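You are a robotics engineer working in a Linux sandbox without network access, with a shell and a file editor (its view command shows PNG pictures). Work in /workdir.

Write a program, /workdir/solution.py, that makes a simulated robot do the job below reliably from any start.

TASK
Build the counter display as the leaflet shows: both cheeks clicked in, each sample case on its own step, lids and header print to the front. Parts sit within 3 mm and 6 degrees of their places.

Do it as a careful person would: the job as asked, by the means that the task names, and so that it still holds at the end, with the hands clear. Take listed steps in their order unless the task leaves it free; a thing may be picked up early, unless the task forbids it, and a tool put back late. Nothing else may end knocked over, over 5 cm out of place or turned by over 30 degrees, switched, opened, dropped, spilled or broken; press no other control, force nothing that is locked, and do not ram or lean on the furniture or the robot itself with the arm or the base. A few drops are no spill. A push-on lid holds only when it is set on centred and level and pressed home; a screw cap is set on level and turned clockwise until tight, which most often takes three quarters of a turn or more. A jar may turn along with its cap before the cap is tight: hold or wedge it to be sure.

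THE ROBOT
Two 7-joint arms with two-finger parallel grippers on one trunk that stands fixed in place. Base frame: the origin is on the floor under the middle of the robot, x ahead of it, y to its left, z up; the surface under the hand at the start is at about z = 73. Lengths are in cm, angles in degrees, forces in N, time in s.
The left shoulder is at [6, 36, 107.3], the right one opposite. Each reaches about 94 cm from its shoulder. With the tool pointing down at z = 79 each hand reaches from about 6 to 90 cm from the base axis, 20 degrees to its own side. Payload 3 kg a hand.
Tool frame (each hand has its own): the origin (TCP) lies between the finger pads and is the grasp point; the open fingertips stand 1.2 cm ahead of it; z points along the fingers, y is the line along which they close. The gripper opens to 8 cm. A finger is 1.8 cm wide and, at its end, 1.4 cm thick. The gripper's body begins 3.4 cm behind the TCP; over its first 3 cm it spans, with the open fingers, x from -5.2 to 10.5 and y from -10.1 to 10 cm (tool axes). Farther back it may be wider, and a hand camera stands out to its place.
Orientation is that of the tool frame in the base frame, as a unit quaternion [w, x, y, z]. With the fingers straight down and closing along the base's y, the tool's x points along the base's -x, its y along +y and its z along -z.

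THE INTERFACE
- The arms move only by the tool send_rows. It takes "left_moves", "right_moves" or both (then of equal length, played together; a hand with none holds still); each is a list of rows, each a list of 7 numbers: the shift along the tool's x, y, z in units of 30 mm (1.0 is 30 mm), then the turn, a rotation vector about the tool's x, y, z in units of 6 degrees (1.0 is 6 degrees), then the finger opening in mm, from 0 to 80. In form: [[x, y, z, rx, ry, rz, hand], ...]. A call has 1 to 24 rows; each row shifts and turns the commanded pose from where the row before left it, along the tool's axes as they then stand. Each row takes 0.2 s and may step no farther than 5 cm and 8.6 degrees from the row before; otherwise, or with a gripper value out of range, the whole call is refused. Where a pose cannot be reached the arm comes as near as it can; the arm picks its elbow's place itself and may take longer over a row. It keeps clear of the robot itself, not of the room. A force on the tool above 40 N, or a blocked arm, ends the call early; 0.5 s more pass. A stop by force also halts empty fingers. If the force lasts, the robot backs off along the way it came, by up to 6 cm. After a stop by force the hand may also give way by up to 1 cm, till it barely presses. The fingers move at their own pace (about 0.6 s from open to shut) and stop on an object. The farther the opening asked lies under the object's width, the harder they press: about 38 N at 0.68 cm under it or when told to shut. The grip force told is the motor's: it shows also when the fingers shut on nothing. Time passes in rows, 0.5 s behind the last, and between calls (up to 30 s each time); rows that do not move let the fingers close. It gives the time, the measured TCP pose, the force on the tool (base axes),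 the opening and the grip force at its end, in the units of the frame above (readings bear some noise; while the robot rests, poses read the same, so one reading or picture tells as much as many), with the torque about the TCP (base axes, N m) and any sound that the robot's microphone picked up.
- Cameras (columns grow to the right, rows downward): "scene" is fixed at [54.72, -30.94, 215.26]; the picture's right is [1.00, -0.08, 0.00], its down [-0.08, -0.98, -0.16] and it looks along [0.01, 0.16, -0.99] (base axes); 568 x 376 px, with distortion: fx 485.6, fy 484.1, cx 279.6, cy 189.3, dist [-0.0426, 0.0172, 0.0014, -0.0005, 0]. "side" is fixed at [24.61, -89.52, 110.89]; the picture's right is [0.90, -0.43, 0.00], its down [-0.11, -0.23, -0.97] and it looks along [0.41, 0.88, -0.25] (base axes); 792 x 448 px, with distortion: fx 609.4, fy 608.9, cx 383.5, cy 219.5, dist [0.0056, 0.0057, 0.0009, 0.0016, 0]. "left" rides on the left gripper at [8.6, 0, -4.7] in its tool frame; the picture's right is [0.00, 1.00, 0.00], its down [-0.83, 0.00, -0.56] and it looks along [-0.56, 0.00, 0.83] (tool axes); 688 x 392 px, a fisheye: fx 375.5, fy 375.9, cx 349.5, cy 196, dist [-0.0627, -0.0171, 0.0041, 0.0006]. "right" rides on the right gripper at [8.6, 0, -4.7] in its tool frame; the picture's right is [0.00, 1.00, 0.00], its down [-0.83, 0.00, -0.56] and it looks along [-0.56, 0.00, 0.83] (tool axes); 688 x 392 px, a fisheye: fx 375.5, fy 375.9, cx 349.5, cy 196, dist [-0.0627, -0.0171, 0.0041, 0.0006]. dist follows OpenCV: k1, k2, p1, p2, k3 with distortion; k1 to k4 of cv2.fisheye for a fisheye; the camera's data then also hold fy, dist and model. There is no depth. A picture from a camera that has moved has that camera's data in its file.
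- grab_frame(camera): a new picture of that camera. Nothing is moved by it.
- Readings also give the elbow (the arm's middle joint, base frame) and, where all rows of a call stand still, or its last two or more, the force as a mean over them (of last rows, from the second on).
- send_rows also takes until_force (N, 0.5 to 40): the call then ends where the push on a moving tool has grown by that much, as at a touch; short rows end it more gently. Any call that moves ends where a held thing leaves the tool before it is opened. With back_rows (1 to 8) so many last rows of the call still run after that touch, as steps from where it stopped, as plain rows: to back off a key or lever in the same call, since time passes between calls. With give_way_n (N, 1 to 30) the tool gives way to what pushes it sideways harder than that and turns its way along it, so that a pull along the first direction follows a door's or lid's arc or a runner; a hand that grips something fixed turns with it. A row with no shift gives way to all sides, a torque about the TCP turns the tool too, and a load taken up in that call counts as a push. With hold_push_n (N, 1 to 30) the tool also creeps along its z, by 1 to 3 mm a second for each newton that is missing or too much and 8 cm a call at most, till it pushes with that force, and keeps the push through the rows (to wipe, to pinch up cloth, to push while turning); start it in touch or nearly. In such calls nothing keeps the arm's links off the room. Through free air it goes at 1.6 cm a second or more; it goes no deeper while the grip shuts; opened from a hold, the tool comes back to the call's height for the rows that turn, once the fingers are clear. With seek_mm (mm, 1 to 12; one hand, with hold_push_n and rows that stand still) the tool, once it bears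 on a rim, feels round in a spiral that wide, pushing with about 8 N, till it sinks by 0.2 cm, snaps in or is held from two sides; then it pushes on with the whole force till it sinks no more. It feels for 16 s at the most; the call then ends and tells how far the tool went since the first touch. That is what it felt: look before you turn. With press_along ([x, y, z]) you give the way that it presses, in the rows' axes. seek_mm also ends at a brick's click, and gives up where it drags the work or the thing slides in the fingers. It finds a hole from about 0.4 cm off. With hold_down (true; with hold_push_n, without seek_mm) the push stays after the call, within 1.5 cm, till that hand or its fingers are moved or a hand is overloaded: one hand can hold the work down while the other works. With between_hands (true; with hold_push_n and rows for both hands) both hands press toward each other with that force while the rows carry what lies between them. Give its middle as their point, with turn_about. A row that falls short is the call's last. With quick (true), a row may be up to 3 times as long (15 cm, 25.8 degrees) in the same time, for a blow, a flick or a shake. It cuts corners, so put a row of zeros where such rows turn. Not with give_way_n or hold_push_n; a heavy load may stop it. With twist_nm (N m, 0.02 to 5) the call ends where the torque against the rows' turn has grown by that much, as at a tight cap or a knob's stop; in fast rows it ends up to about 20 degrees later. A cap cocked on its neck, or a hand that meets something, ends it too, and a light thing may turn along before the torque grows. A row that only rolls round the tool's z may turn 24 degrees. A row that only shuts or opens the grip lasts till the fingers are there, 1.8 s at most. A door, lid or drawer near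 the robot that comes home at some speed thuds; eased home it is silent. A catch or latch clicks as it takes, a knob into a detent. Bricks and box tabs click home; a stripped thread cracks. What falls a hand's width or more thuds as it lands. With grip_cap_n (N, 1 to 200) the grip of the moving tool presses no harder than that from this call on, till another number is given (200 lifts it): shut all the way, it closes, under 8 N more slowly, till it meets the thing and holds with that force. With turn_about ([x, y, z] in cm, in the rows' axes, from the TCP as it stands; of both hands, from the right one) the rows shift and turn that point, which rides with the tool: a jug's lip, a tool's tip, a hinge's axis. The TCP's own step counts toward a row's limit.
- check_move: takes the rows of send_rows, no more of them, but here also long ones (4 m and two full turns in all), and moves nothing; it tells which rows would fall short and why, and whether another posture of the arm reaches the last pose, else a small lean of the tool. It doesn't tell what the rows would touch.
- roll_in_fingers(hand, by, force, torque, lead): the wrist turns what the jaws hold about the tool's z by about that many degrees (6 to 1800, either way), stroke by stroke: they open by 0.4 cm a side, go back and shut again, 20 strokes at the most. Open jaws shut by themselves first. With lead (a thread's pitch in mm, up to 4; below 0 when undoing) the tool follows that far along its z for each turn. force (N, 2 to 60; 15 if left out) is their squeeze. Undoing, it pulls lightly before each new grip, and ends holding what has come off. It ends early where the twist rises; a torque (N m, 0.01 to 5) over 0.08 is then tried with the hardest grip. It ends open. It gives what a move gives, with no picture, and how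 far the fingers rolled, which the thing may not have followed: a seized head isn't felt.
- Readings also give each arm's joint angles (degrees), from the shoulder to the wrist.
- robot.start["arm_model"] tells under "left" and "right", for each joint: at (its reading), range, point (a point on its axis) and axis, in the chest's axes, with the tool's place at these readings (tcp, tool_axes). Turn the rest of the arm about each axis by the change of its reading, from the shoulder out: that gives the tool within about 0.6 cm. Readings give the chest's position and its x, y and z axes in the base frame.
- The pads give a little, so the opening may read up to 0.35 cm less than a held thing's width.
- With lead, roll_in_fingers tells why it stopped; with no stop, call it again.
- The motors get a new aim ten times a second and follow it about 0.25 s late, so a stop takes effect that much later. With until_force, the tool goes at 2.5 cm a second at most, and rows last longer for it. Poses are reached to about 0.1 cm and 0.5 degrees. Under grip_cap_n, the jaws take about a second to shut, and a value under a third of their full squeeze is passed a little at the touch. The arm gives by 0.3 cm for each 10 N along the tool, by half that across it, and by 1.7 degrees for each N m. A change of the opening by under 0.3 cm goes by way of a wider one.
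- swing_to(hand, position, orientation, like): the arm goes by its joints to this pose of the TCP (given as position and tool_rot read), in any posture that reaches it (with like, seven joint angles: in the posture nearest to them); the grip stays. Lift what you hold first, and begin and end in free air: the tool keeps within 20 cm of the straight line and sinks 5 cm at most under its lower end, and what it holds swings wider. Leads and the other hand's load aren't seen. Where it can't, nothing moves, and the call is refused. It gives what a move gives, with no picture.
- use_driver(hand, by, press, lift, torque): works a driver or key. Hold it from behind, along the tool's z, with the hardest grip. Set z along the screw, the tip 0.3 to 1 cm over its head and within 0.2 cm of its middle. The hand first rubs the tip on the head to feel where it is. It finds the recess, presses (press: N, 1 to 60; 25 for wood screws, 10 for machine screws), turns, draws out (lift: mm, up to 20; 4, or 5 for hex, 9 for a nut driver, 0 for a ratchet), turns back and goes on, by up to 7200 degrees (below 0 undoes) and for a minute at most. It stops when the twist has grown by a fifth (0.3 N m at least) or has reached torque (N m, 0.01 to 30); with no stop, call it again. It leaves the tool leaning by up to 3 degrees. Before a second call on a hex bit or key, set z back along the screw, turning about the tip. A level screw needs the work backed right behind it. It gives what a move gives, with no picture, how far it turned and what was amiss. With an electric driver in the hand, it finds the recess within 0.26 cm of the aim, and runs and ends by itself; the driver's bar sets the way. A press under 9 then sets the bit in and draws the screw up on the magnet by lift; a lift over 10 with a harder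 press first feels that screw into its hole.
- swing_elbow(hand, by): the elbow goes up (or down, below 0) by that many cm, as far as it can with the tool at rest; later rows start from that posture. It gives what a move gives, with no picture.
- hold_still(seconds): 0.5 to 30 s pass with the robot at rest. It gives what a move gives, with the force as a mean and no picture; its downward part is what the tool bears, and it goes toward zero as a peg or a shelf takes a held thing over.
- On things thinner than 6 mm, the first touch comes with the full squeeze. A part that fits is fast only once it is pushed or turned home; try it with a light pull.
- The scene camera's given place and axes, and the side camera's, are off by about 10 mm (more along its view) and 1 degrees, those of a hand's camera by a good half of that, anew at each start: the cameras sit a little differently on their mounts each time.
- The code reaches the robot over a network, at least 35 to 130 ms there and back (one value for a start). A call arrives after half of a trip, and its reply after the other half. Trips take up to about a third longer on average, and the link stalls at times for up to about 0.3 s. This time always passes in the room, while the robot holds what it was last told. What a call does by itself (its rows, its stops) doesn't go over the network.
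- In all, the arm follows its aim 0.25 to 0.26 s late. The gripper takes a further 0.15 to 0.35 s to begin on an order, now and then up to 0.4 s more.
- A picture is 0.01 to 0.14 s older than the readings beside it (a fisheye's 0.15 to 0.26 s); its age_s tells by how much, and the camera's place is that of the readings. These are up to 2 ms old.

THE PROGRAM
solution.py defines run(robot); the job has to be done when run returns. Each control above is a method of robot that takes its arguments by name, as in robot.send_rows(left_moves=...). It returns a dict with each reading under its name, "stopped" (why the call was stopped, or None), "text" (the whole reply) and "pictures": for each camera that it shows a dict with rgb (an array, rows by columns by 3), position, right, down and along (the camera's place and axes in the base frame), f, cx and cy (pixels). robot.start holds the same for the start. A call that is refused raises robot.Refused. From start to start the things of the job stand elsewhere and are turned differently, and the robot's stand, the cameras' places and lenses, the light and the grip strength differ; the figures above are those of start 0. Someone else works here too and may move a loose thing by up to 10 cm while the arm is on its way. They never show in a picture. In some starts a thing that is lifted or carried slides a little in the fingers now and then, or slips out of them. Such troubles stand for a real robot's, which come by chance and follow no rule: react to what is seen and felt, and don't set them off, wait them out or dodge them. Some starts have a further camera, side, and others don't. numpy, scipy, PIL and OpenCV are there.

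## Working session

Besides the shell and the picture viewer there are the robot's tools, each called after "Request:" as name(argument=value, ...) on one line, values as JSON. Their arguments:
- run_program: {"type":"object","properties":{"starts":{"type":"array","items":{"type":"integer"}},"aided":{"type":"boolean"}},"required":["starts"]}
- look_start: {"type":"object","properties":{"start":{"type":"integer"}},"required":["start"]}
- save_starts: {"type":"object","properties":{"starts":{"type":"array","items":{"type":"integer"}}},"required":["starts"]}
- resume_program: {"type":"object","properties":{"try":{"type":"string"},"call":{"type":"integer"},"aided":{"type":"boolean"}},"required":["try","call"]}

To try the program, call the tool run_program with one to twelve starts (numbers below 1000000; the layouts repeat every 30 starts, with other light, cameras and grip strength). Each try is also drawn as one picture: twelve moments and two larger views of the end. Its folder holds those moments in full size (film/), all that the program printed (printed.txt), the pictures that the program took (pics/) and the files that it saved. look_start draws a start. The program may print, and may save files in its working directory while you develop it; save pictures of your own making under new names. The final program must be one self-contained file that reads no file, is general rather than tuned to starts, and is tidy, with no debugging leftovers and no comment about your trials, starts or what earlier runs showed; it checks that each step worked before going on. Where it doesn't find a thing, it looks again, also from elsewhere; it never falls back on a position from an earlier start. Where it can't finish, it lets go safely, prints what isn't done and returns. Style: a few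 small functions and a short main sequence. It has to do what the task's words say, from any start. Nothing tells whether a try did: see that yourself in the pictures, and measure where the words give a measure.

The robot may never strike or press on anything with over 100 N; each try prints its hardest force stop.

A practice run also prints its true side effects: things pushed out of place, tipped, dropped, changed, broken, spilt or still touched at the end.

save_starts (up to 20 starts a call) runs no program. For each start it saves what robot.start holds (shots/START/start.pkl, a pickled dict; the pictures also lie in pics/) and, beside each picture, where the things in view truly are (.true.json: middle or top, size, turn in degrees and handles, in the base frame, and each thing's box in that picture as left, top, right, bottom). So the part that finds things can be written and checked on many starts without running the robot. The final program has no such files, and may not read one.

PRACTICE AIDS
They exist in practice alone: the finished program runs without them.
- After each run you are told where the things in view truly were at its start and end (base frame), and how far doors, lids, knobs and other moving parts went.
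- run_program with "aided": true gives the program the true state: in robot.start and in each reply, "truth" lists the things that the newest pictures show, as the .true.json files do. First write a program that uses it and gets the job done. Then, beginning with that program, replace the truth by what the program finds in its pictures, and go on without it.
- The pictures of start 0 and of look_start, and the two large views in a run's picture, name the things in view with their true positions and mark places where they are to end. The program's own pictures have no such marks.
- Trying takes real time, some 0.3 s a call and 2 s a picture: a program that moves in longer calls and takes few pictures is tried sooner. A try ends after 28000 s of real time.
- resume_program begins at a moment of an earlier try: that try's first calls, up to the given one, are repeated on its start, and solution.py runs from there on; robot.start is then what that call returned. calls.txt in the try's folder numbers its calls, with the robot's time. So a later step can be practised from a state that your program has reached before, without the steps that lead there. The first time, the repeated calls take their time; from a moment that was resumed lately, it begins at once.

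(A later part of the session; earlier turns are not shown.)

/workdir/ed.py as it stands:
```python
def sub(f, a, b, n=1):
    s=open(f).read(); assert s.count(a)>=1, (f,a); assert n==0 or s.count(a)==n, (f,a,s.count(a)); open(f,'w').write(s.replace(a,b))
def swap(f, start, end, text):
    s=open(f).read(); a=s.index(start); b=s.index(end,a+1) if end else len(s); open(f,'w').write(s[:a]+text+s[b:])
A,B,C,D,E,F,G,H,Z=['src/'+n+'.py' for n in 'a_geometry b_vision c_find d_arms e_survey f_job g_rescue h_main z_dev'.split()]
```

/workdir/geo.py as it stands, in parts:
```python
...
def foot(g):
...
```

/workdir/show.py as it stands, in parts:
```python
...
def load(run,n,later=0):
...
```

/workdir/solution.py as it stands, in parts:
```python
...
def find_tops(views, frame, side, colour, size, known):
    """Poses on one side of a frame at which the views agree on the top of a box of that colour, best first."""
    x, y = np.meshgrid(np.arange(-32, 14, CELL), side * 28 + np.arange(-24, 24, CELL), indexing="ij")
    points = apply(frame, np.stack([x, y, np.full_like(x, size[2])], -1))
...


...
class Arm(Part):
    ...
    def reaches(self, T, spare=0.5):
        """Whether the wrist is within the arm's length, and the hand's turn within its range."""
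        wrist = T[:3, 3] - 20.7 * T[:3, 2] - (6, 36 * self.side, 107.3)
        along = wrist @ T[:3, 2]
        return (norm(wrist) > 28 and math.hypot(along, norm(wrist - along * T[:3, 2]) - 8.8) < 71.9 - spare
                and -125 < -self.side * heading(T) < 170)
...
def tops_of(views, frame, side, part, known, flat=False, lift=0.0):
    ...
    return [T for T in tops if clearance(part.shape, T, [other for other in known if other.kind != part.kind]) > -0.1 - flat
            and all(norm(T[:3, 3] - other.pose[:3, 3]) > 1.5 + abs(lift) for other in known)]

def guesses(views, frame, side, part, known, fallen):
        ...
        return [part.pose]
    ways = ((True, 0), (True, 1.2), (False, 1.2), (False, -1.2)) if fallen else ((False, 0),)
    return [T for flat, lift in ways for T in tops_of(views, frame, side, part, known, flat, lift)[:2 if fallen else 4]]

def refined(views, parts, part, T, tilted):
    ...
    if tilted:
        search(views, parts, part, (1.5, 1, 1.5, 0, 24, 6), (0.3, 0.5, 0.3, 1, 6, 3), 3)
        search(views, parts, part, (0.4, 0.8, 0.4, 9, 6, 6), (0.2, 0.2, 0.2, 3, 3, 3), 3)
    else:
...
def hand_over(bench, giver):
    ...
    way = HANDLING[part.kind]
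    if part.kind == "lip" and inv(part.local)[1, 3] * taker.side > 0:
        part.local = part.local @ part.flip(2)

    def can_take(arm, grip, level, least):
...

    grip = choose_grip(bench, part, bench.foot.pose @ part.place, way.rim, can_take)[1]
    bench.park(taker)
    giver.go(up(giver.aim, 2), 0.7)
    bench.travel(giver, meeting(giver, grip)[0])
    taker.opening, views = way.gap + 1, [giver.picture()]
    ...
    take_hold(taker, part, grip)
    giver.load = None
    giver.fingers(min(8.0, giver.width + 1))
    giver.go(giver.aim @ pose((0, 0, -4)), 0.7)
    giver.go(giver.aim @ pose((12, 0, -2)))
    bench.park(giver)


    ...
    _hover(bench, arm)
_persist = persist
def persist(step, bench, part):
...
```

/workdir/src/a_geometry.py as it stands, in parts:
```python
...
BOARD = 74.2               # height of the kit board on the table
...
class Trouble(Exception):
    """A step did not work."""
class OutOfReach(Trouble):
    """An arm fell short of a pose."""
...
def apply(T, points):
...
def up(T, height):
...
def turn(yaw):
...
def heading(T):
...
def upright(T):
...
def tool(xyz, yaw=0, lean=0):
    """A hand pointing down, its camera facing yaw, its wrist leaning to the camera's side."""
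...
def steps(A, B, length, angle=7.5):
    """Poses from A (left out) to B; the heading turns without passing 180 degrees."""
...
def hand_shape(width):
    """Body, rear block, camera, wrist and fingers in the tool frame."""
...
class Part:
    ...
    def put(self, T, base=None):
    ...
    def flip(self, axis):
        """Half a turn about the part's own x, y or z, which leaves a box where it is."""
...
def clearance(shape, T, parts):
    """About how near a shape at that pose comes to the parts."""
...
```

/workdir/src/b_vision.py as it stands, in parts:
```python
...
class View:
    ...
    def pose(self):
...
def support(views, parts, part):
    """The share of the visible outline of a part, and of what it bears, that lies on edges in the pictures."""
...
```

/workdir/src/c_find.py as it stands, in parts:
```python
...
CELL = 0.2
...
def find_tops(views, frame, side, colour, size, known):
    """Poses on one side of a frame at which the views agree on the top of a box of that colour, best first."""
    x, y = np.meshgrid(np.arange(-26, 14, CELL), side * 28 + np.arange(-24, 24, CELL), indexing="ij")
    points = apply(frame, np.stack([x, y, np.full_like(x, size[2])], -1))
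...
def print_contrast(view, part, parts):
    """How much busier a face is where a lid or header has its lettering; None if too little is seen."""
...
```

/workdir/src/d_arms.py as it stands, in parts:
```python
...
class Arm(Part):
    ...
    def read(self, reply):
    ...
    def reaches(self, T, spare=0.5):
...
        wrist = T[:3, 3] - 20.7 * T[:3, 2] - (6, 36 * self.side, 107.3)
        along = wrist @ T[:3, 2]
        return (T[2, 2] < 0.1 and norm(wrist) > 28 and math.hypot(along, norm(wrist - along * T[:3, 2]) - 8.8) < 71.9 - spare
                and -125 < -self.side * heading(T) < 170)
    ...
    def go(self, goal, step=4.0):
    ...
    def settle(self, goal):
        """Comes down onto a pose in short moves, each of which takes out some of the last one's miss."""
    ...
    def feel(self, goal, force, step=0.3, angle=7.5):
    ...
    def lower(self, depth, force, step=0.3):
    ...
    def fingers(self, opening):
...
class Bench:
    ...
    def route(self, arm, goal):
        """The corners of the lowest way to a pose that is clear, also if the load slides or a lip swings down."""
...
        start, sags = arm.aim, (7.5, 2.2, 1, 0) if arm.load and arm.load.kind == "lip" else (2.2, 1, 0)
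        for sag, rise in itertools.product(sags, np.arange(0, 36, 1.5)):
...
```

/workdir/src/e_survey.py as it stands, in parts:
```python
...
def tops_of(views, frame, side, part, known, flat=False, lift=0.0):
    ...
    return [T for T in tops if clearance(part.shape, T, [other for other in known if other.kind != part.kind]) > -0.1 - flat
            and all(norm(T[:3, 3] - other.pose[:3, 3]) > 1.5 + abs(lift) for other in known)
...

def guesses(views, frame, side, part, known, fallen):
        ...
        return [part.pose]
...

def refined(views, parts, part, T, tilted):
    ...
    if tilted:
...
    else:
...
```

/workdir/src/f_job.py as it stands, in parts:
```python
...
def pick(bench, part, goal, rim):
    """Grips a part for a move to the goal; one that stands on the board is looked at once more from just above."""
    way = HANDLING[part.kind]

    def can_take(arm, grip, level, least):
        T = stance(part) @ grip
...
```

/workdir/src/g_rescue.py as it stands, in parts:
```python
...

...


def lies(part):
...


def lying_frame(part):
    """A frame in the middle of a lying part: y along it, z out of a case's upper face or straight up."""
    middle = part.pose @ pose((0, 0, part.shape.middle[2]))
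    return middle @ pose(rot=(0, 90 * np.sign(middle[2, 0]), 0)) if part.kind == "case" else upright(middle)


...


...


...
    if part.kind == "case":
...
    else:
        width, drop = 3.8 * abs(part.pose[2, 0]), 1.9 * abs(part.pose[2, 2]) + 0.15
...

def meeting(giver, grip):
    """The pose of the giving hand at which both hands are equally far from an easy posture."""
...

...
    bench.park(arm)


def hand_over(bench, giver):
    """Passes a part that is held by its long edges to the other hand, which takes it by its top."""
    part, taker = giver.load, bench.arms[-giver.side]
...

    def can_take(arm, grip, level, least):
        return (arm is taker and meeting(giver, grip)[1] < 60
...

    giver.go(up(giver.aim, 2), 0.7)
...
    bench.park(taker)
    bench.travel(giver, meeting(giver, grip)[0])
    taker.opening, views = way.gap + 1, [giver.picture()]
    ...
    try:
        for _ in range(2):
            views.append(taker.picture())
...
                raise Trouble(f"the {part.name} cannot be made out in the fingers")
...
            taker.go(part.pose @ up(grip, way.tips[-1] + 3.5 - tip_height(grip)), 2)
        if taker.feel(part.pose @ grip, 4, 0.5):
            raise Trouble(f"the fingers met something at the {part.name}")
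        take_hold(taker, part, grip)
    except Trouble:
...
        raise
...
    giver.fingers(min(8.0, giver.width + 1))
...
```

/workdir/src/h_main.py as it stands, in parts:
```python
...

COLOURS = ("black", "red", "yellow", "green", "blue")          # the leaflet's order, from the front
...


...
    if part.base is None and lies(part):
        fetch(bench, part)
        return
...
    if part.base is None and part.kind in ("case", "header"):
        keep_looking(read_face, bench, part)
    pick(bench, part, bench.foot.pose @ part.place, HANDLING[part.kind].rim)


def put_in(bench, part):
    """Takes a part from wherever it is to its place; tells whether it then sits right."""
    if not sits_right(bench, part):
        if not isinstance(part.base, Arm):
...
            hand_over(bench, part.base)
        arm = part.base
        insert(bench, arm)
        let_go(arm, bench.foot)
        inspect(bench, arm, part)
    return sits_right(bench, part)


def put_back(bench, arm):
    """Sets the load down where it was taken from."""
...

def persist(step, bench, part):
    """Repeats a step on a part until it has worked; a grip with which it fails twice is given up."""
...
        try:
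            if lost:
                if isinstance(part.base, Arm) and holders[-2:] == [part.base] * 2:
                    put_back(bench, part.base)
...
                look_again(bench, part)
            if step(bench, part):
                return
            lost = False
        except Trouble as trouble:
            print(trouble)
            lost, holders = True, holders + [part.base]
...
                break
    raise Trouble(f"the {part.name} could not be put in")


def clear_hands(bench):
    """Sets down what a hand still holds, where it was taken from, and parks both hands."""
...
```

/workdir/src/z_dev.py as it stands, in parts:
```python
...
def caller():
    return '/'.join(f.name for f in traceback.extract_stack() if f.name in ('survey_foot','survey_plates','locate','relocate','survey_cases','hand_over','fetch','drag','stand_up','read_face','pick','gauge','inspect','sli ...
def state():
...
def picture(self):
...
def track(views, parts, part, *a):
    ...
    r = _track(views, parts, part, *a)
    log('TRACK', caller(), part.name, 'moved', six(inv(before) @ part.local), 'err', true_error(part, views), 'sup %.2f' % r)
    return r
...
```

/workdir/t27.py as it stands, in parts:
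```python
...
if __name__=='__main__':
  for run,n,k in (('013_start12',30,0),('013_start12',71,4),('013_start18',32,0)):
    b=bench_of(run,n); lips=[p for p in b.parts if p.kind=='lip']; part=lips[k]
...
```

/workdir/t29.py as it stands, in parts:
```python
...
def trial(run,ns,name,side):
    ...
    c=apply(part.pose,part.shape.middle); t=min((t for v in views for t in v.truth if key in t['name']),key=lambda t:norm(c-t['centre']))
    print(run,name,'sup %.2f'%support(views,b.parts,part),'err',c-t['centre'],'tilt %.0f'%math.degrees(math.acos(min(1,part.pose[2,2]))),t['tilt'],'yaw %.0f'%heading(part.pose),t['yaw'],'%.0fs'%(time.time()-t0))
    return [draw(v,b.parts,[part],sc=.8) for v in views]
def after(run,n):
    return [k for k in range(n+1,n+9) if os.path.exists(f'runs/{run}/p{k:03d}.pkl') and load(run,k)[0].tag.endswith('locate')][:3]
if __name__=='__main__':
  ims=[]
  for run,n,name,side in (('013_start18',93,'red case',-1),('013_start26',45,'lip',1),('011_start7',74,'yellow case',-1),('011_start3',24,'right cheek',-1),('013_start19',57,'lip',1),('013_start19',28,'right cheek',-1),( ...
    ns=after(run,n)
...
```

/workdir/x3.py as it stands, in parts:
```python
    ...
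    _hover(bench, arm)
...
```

```bash
cd /workdir && python - <<'EOF'
from ed import *
swap(G,"# The open fingers only","def meeting(",'''# The open fingers only just span a case: the near one pushes it along at its middle while the far one is
# let down behind it, and then both slide toward its end.  Push, depth, tilt and share of that slide:
WEDGE = ((-0.6, -2.5, 6, 0), (-0.6, 0.5, 6, 0), (1.5, 0.4, 5.5, 0), (2.3, 0.4, 0, 0), (2.7, 1.4, 0, 0), (2.65, 1.4, 0, 1))
LYING = (0.02, 0.3, 0.3, 2, 0.3, 0.3)
MEETING = (56, 0, 103)                             # where one hand passes a part to the other


def lies(part):
    return abs(part.pose[2, 0]) > {"lip": 0.26, "case": 0.75}.get(part.kind, 1)


def lying_frame(part):
    """A frame in the middle of a lying part: y along it, z out of a case's upper face or straight up."""
    middle = part.pose @ pose((0, 0, part.shape.middle[2]))
    return middle @ pose(rot=(0, 90 * np.sign(middle[2, 0]), 0)) if part.kind == "case" else upright(middle)


def facing_away(T):
    """That pose made upright, and turned round if it faces the robot."""
    return upright(T) @ turn(180 * (abs(heading(T)) > 90))


def obstacles(bench, part):
    return bench.rails + [other for other in bench.parts if other is not part]


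def edge_grip(bench, arm, part, shift=np.eye(4)):
    """An opening and a way down by which a hand can take a lying part by its long edges, near one end; or None."""
    frame, options = shift @ lying_frame(part), []
    sides = sorted((frame, frame @ turn(180)), key=lambda T: -arm.side * T[1, 1] + T[0, 1] / 2)
    if part.kind == "case":
        top = apply(inv(lying_frame(part)) @ part.pose, part.shape.points)[:, 2].max()
        for side, way in itertools.product(sides, (1, -1)):
            options.append((8.0, [side @ pose((way * (4 - push), 3.5 * slide, top - depth), (0, way * tilt, 0))
                                  @ tool((-way * 4.015, 0, 1.2), -90) for push, depth, tilt, slide in WEDGE]))
    else:
        width, drop = 3.8 * abs(part.pose[2, 0]), 1.9 * abs(part.pose[2, 2]) + 0.15
        for depth, side, lean, offset in itertools.product((0.8, 0.4, 0, -0.5), sides, (0, 20), (3.5, 4.2, 2.8, 5, 5.6)):
            T = side @ tool((0, offset, 0), -90, lean)
            tips = max(BOARD + 0.1, frame[2, 3] + offset * (side[:3, 1] @ part.pose[:3, 1]) * part.pose[2, 1] - drop - depth)
            options.append((round(width + 1.8, 1), [up(T, tips + rise - tip_height(T)) for rise in (3.5, 0)]))
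    others = obstacles(bench, part)
    return next(((opening, path) for opening, path in options
                 if all(arm.reaches(T) and clearance(hand_shape(opening), T, others) > 0.1 for T in path[::-1])), None)


def look_down(bench, arm, part):
    """Measures a lying part anew from above; a case that seems about flat on the board is taken to be so."""
    frame = lying_frame(part)
    if part.kind == "case" and frame[2, 2] > 0.99 and frame[2, 3] < BOARD + 2:
        part.put(up(upright(frame), BOARD + 1.25 - frame[2, 3]) @ inv(frame) @ part.pose)
    view = bench.look(arm, facing_away(frame), (0, 0, 1), 20, -90 * arm.side, -20)
    if track([view], bench.parts, part, LYING, (0, 2, 2, 9, 0, 0), (1, 0.2, 0.2, 3, 1, 1), 3) < 0.6:
        raise Trouble(f"the {part.name} is no longer where it was")
    return view


def read_upper_face(bench, part, view):
    """Turns the pose of a lying case to match its lid; if that is underneath, its ends have kept their sides."""
    if part.pose[:3, 1] @ (bench.board if part.origin is None else part.origin)[:3, 1] < 0:
        part.put(part.pose @ part.flip(0))
    if part.pose[2, 0] < 0:
        part.put(part.pose @ part.flip(1))
    lid_down = part.pose
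    options = [(LETTERED + 0.3, lid_down)]
    for axis in (1, 2):
        part.put(lid_down @ part.flip(axis))
        fit([view], bench.parts, {part: LYING}, (4, 3, 2))
        options.append((print_contrast(view, part, bench.parts) or 0, part.pose))
    part.put(max(options, key=lambda option: option[0])[1])
    fit([view], bench.parts, {part: LYING}, (4, 3, 2))


def draw_along(bench, arm, path):
    """Sets the fingertips on what lies under the first pose, and presses on it along the others."""
    arm.opening = 5.0
    bench.travel(arm, up(path[0], 1.5))
    if arm.lower(2.8, 3):
        arm.send([up(T, arm.aim[2, 3] - T[2, 3]) for T in path], hold_push_n=6)
        arm.aim = arm.pose
    arm.go(up(arm.aim, 3))


def drag(bench, arm, part):
    """Draws a lying part to the nearest spot at which it can be gripped."""
    frame, others = facing_away(lying_frame(part)), obstacles(bench, part)
    top = apply(inv(frame) @ part.pose, part.shape.points)[:, 2].max() + 0.15
    hands = [tool((aside, 0, top + 1.2)) for aside in (0, part.shape.size[2] / 6, -part.shape.size[2] / 6)]
    snug = min(0, clearance(part.shape, part.pose, others)) - 0.2
    for along, across in sorted(itertools.product(range(-14, 15, 2), range(-12, 13, 2)), key=lambda s: abs(s[0]) + abs(s[1])):
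        corner, goal = frame @ pose((0, along, 0)), frame @ pose((across, along, 0))
        path, (x, y, _) = steps(frame, corner, 0.5) + steps(corner, goal, 0.5), apply(inv(bench.board), goal[:3, 3])
        if (-15 < x < 14 and abs(y) < 40.5
                and all(clearance(part.shape, T @ inv(frame) @ part.pose, others) > snug for T in path[::-2])
                and all(edge_grip(bench, arm, part, pose(miss) @ goal @ inv(frame)) for miss in ((0.4, 0.4, 0), (-0.4, -0.4, 0)))):
            for hand in hands:
                if all(arm.reaches(T @ hand) and clearance(hand_shape(5.0), T @ hand, others) > 0.05 for T in path[::2]):
                    draw_along(bench, arm, [T @ hand for T in [frame] + path])
                    part.put(goal @ inv(frame) @ part.pose)
                    return
    raise Trouble(f"the {part.name} lies where the fingers cannot get at it")


def stand_up(bench, part):
    """Tips a case that leans on something back onto its bottom, by its highest edge."""
    high = np.sign(part.pose[2, 0]) * 1.25
    frame = upright(part.pose @ pose((-high, 0, 0)))
    start, end = facing_away(part.pose @ pose((high, 0, 8))), facing_away(frame @ pose((2 * high, 0, 8)))
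    draw_along(bench, bench.arms[side_of(bench, part)], [T @ tool((0, 0, 1.2)) for T in [start] + steps(start, end, 0.2)])
    part.put(frame @ pose((high, 0, 0)))


def fetch(bench, part):
    """Takes up a lying lip or case by its long edges; a lip that only leans may be drawn upright by that."""
    arm = bench.arms[side_of(bench, part)]
    view = look_down(bench, arm, part)
    if not edge_grip(bench, arm, part):
        drag(bench, arm, part)
        view = look_down(bench, arm, part)
    if part.kind == "case":
        read_upper_face(bench, part, view)
    frame, grip = lying_frame(part), edge_grip(bench, arm, part)
    if not grip:
        raise Trouble(f"the fingers find no room at the {part.name}")
    arm.opening, path = grip
    part.origin = part.pose
    bench.travel(arm, up(path[0], 0.6))
    arm.settle(path[0])
    for T in path[1:]:
        arm.feel(T, 10 if part.kind == "case" else 3, 0.12)
    arm.fingers(0)
    if arm.width < (7 if part.kind == "case" else 0.15):
        raise Trouble(f"the fingers missed the {part.name}")
    lie = inv(frame) @ part.pose if arm.width > 2 else pose((0, 0, -1.9 * abs(part.pose[2, 2])))
    part.put(frame @ pose((apply(inv(frame), arm.pose[:3, 3])[0], 0, 0)) @ lie, arm)
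    if part.kind == "lip" and (inv(part.local)[1, 3] * arm.side < 0):
        part.local = part.local @ part.flip(2)
    arm.load, part.origin = part, part.pose


''')
sub(G,'''    if part.kind == "lip" and inv(part.local)[1, 3] * taker.side > 0:
        part.local = part.local @ part.flip(2)
''','')
sub(G,"    giver.load = None\n","    giver.load, part.origin = None, bench.board @ pose((-16, 14 * taker.side, 0))\n")
sub(G,'''    for _ in range(2):
        if track(views, bench.things(), part, ANYHOW, (1.5, 1, 0.3, 0, 12, 12), (0.15, 0.25, 0.3, 1, 3, 2), 3) < 0.5:
            raise Trouble(f"the {part.name} cannot be made out in the fingers")
        taker.go(part.pose @ up(grip, way.tips[-1] + 3.5 - tip_height(grip)), 2)
        views.append(taker.picture())
    if taker.feel(part.pose @ grip, 4, 0.5):
        taker.go(part.pose @ up(grip, 7), 2)
        raise Trouble(f"the fingers met something at the {part.name}")
    take_hold(taker, part, grip)
''','''    try:
        for _ in range(2):
            views.append(taker.picture())
            if track(views, bench.things(), part, ANYHOW, (1.5, 1.5, 0.3, 0, 12, 12), (0.15, 0.3, 0.3, 1, 3, 2), 3) < 0.5:
                raise Trouble(f"the {part.name} cannot be made out in the fingers")
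            grip = choose_grip(bench, part, goal, way.rim, can_take)[1]
            taker.go(part.pose @ up(grip, way.tips[-1] + 3.5 - tip_height(grip)), 2)
        if taker.feel(part.pose @ grip, 4, 0.5):
            raise Trouble(f"the fingers met something at the {part.name}")
        take_hold(taker, part, grip)
    except Trouble:
        taker.fingers(way.gap + 1)
        withdraw(bench, taker)
        raise
''')
sub(G,"    views.append(taker.picture())\n    try:","    try:")
sub(G,"    way = HANDLING[part.kind]\n\n    def can_take","    way, goal = HANDLING[part.kind], bench.foot.pose @ part.place\n\n    def can_take")
sub(G,"    grip = choose_grip(bench, part, bench.foot.pose @ part.place, way.rim, can_take)[1]\n    bench.park(taker)\n    giver.go(up(giver.aim, 2), 0.7)\n","    giver.go(up(giver.aim, 2), 0.7)\n    grip = choose_grip(bench, part, goal, way.rim, can_take)[1]\n    bench.park(taker)\n")
sub(G,'''    giver.go(giver.aim @ pose((0, 0, -4)), 0.7)
    giver.go(giver.aim @ pose((12, 0, -2)))
    bench.park(giver)
''','''    withdraw(bench, giver)
''')
sub(G,"def hand_over(",'''def withdraw(bench, arm):
    """Draws an open hand off a part that the other one holds, and parks it."""
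    arm.go(arm.aim @ pose((0, 0, -4.5)), 0.7)
    arm.go(arm.aim @ pose((12, 0, -2)))
    bench.park(arm)


def hand_over(''')

swap(H,"def put_in(","def put_back",'''def take(bench, part):
    """Gets a part into a hand; a lip that has fallen among the others is left for last."""
    if part.base is None and part.kind == "lip" and lies(part):
        other = next((lip for lip in bench.parts if lip.kind == "lip" and lip.base is None and not lies(lip)), part)
        part.local, other.local, part.origin = other.local, part.local, other.origin
    if part.base is None and lies(part):
        fetch(bench, part)
        return
    if part.base is None and part.kind == "case" and abs(part.pose[2, 0]) > 0.3:
        stand_up(bench, part)
    if part.base is None and part.kind in ("case", "header"):
        keep_looking(read_face, bench, part)
    pick(bench, part, bench.foot.pose @ part.place, HANDLING[part.kind].rim)


def put_in(bench, part):
    """Takes a part from wherever it is to its place; tells whether it then sits right."""
    if not sits_right(bench, part):
        if not isinstance(part.base, Arm):
            take(bench, part)
        if part.base.width > part.shape.size[0] + 1.7:
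            hand_over(bench, part.base)
        arm = part.base
        insert(bench, arm)
        let_go(arm, bench.foot)
        inspect(bench, arm, part)
    return sits_right(bench, part)


''')
swap(H,"def persist(","def clear_hands",'''def persist(step, bench, part):
    """Repeats a step on a part until it has worked; a grip with which it fails twice is given up."""
    lost, holders, troubles = False, [None], collections.Counter()
    for _ in range(12):
        try:
            if lost:
                if isinstance(part.base, Arm) and holders[-2:] == [part.base] * 2:
                    put_back(bench, part.base)
                    holders.append(None)
                look_again(bench, part)
            if step(bench, part):
                return
            lost = False
        except Trouble as trouble:
            print(trouble)
            lost, holders = True, holders + [part.base]
            troubles[str(trouble)] += 1
            if troubles[str(trouble)] > PATIENCE:
                break
    raise Trouble(f"the {part.name} could not be put in")


''')
sub(H,"# the leaflet's order, from the front\n","# the leaflet's order, from the front\nPATIENCE = 4                                                   # how often the same trouble is put up with\n")
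sub(D,"""        return (norm(wrist) > 28 and""","""        return (T[2, 2] < 0.1 and norm(wrist) > 28 and""")
sub(D,'''"""Whether the wrist is within the arm's length, and the hand's turn within its range."""''','''"""Whether the wrist is within the arm's length, and the hand's lean and turn within their range."""''')
sub(D,"""        start, sags = arm.aim,""","""        if not arm.reaches(goal, -3):
            raise OutOfReach(f"the {arm.name} hand does not reach far enough")
        start, sags = arm.aim,""")
sub(C,"np.arange(-32, 14, CELL)","np.arange(-26, 14, CELL)")
sub(E,"""            and all(norm(T[:3, 3] - other.pose[:3, 3]) > 1.5 + abs(lift) for other in known)]""","""            and all(norm(T[:3, 3] - other.pose[:3, 3]) > 1.5 + abs(lift) for other in known)
            and apply(inv(frame) @ T, part.shape.middle)[0] > -21]""")
sub(E,"""    ways = ((True, 0), (True, 1.2), (False, 1.2), (False, -1.2)) if fallen else ((False, 0),)
    return [T for flat, lift in ways for T in tops_of(views, frame, side, part, known, flat, lift)[:2 if fallen else 4]]""",
"""    if not fallen:
        return tops_of(views, frame, side, part, known)[:4]
    return [part.pose] + [T for flat, lift in itertools.product((True, False), (0, 1.2))
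                          for T in tops_of(views, frame, side, part, known, flat, lift)[:2]]""")
sub(E,"""        search(views, parts, part, (1.5, 1, 1.5, 0, 24, 6), (0.3, 0.5, 0.3, 1, 6, 3), 3)
        search(views, parts, part, (0.4, 0.8, 0.4, 9, 6, 6), (0.2, 0.2, 0.2, 3, 3, 3), 3)""",
"""        search(views, parts, part, (2.8, 2, 1.2, 0, 36, 10), (0.4, 1, 0.4, 1, 6, 5), 5)
        search(views, parts, part, (0.4, 0.8, 0.4, 9, 4, 4), (0.2, 0.4, 0.2, 3, 2, 2), 3)""")
sub(Z,"'fetch','drag',","'fetch','drag','stand_up',")
s=open('x3.py').read(); open('x3.py','w').write(s[:s.index('_persist = persist')]+"PATIENCE = 2\n")
EOF
cat > t39.py <<'EOF'
# offline relocation on recorded falls (five views)
from t27 import *
def trial(run,n0,name,side):
    ns=[k for k in range(n0+1,n0+12) if os.path.exists(f'runs/{run}/p{k:03d}.pkl') and load(run,k)[0].tag.endswith('locate')][:5 if run>'02' else 3]
    b=bench_of(run,ns[0]); b.board=load(run,17)[1][0].pose; views=[load(run,n)[0] for n in ns]
    for p in b.parts: p.name=p.name.replace('clear','white')
    cands=[p for p in b.parts if name in p.name and p.base is None]
    part=min(cands,key=lambda p:support(views,b.parts,p))
    sought=[p for p in b.parts[1:] if p.base is None and side_of(b,p)==side and (p is part or support(views,b.parts,p)<.5)]
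    t0=time.time()
    try: locate(b,views,sought,side)
    except Trouble as e: print(e)
    for part in sought:
        key=part.name.split()[0]+' sample' if 'case' in part.name else 'lip' if 'lip' in part.name else part.name
        c=apply(part.pose,(0,0,part.shape.middle[2])); t=min((t for v in views for t in v.truth if key in t['name']),key=lambda t:norm(c-t['centre']))
        print(run,n0,part.name,'sup %.2f'%support(views,b.parts,part),'err',c-t['centre'],'tilt %.0f'%math.degrees(math.acos(min(1,part.pose[2,2]))),t['tilt'],'yaw %.0f'%heading(part.pose),t['yaw'],'%.0fs'%(time.time()-t0),flush=True)
L=[('021_start25',190,'black case',-1),('021_start25',30,'lip',1),('021_start25',278,'red case',-1),('021_start4',44,'lip',1),('013_start18',93,'red case',-1),('013_start26',45,'lip',1),('013_start19',57,'lip',1),('011_start3',24,'right cheek',-1)]
for a in L[int(sys.argv[1])::2]:
    try: trial(*a)
    except IndexError: print('no views',a)
EOF
(timeout 500 python t39.py 1 > /tmp/a1 2>&1 &); timeout 500 python t39.py 0; sleep 30; cat /tmp/a1
```

```text
021_start25 190 black case sup 0.74 err [-3.77 -1.52 -0.27] tilt 1 24 yaw 9 -81.0 15s
021_start25 278 green case sup 0.91 err [ 0.02  0.06 -0.03] tilt 0 0 yaw -2 -92.0 16s
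021_start25 278 red case sup 0.79 err [ 0.44  0.05 -0.12] tilt 88 90 yaw -1 -92.0 16s
013_start18 93 red case sup 0.76 err [ 0.17 -0.05 -0.02] tilt 89 90 yaw -3 -91.0 16s
013_start18 93 green case sup 0.87 err [-0.27 -0.04 -0.02] tilt 0 0 yaw -2 88.0 16s
013_start19 57 header sup 0.71 err [-0.03 -0.1   0.13] tilt 1 2 yaw 2 -90.0 40s
013_start19 57 white lip sup 0.90 err [-0.   -0.09  0.14] tilt 6 6 yaw 3 -87.0 40s
021_start25 30 header sup 0.81 err [-0.15  0.06  0.28] tilt 3 3 yaw 2 -90.0 56s
021_start25 30 white lip sup 0.86 err [0.1  0.1  0.16] tilt 82 95 yaw -0 -90.0 56s
021_start4 44 header sup 0.85 err [-0.11  0.05 -0.05] tilt 4 3 yaw 0 -90.0 53s
021_start4 44 white lip sup 0.95 err [-0.06 -0.08  0.19] tilt 87 90 yaw 21 -70.0 53s
```

```bash
cd /workdir; ls; wc -l src/*; cat build.sh stage.sh; cat /tmp/a1 2>/dev/null | tail -20
```

```text
P4.pkl
build.sh
cal006.pkl
dev.py
ed.py
ep.py
exp1.py
exp2.py
f.sh
faces.pkl
faces2.pkl
geo.py
h1.py
lg.sh
lib0.py
lv.py
main.py
mont.py
old
pics
runs
shots
show.py
solution.py
src
stage.sh
start0
t1.py
t10.py
t11.py
t12.py
t13.py
t14.py
t15.py
t16.py
t17.py
t18.py
t19.py
t2.py
t20.py
t21.py
t22.py
t23.py
t24.py
t25.py
t26.py
t27.py
t28.py
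t29.py
t3.py
t30.py
t31.py
t32.py
t33.py
t34.py
t35.py
t36.py
t37.py
t38.py
t39.py
t4.py
t5.py
t6.py
t7.py
t8.py
t9.py
tdev.py
v
vd.py
vis.py
x1.py
x2.py
x3.py
  221 src/a_geometry.py
  214 src/b_vision.py
   73 src/c_find.py
  157 src/d_arms.py
  214 src/e_survey.py
  243 src/f_job.py
  190 src/g_rescue.py
  128 src/h_main.py
  101 src/z_dev.py
 1541 total
cd /workdir
if [ "$1" = final ]; then cat src/[a-y]_*.py > solution.py; else cat src/[a-z]_*.py > solution.py; fi
python -m pyflakes solution.py 2>/dev/null; python -c "import ast;ast.parse(open('solution.py').read())"; wc -l solution.py
cd /workdir; cat src/[a-z]_*.py x3.py > solution.py; echo "$1" >> solution.py; python -m pyflakes solution.py 2>/dev/null; python -c "import ast;ast.parse(open('solution.py').read())"
021_start25 30 header sup 0.81 err [-0.15  0.06  0.28] tilt 3 3 yaw 2 -90.0 56s
021_start25 30 white lip sup 0.86 err [0.1  0.1  0.16] tilt 82 95 yaw -0 -90.0 56s
021_start4 44 header sup 0.85 err [-0.11  0.05 -0.05] tilt 4 3 yaw 0 -90.0 53s
021_start4 44 white lip sup 0.95 err [-0.06 -0.08  0.19] tilt 87 90 yaw 21 -70.0 53s
```

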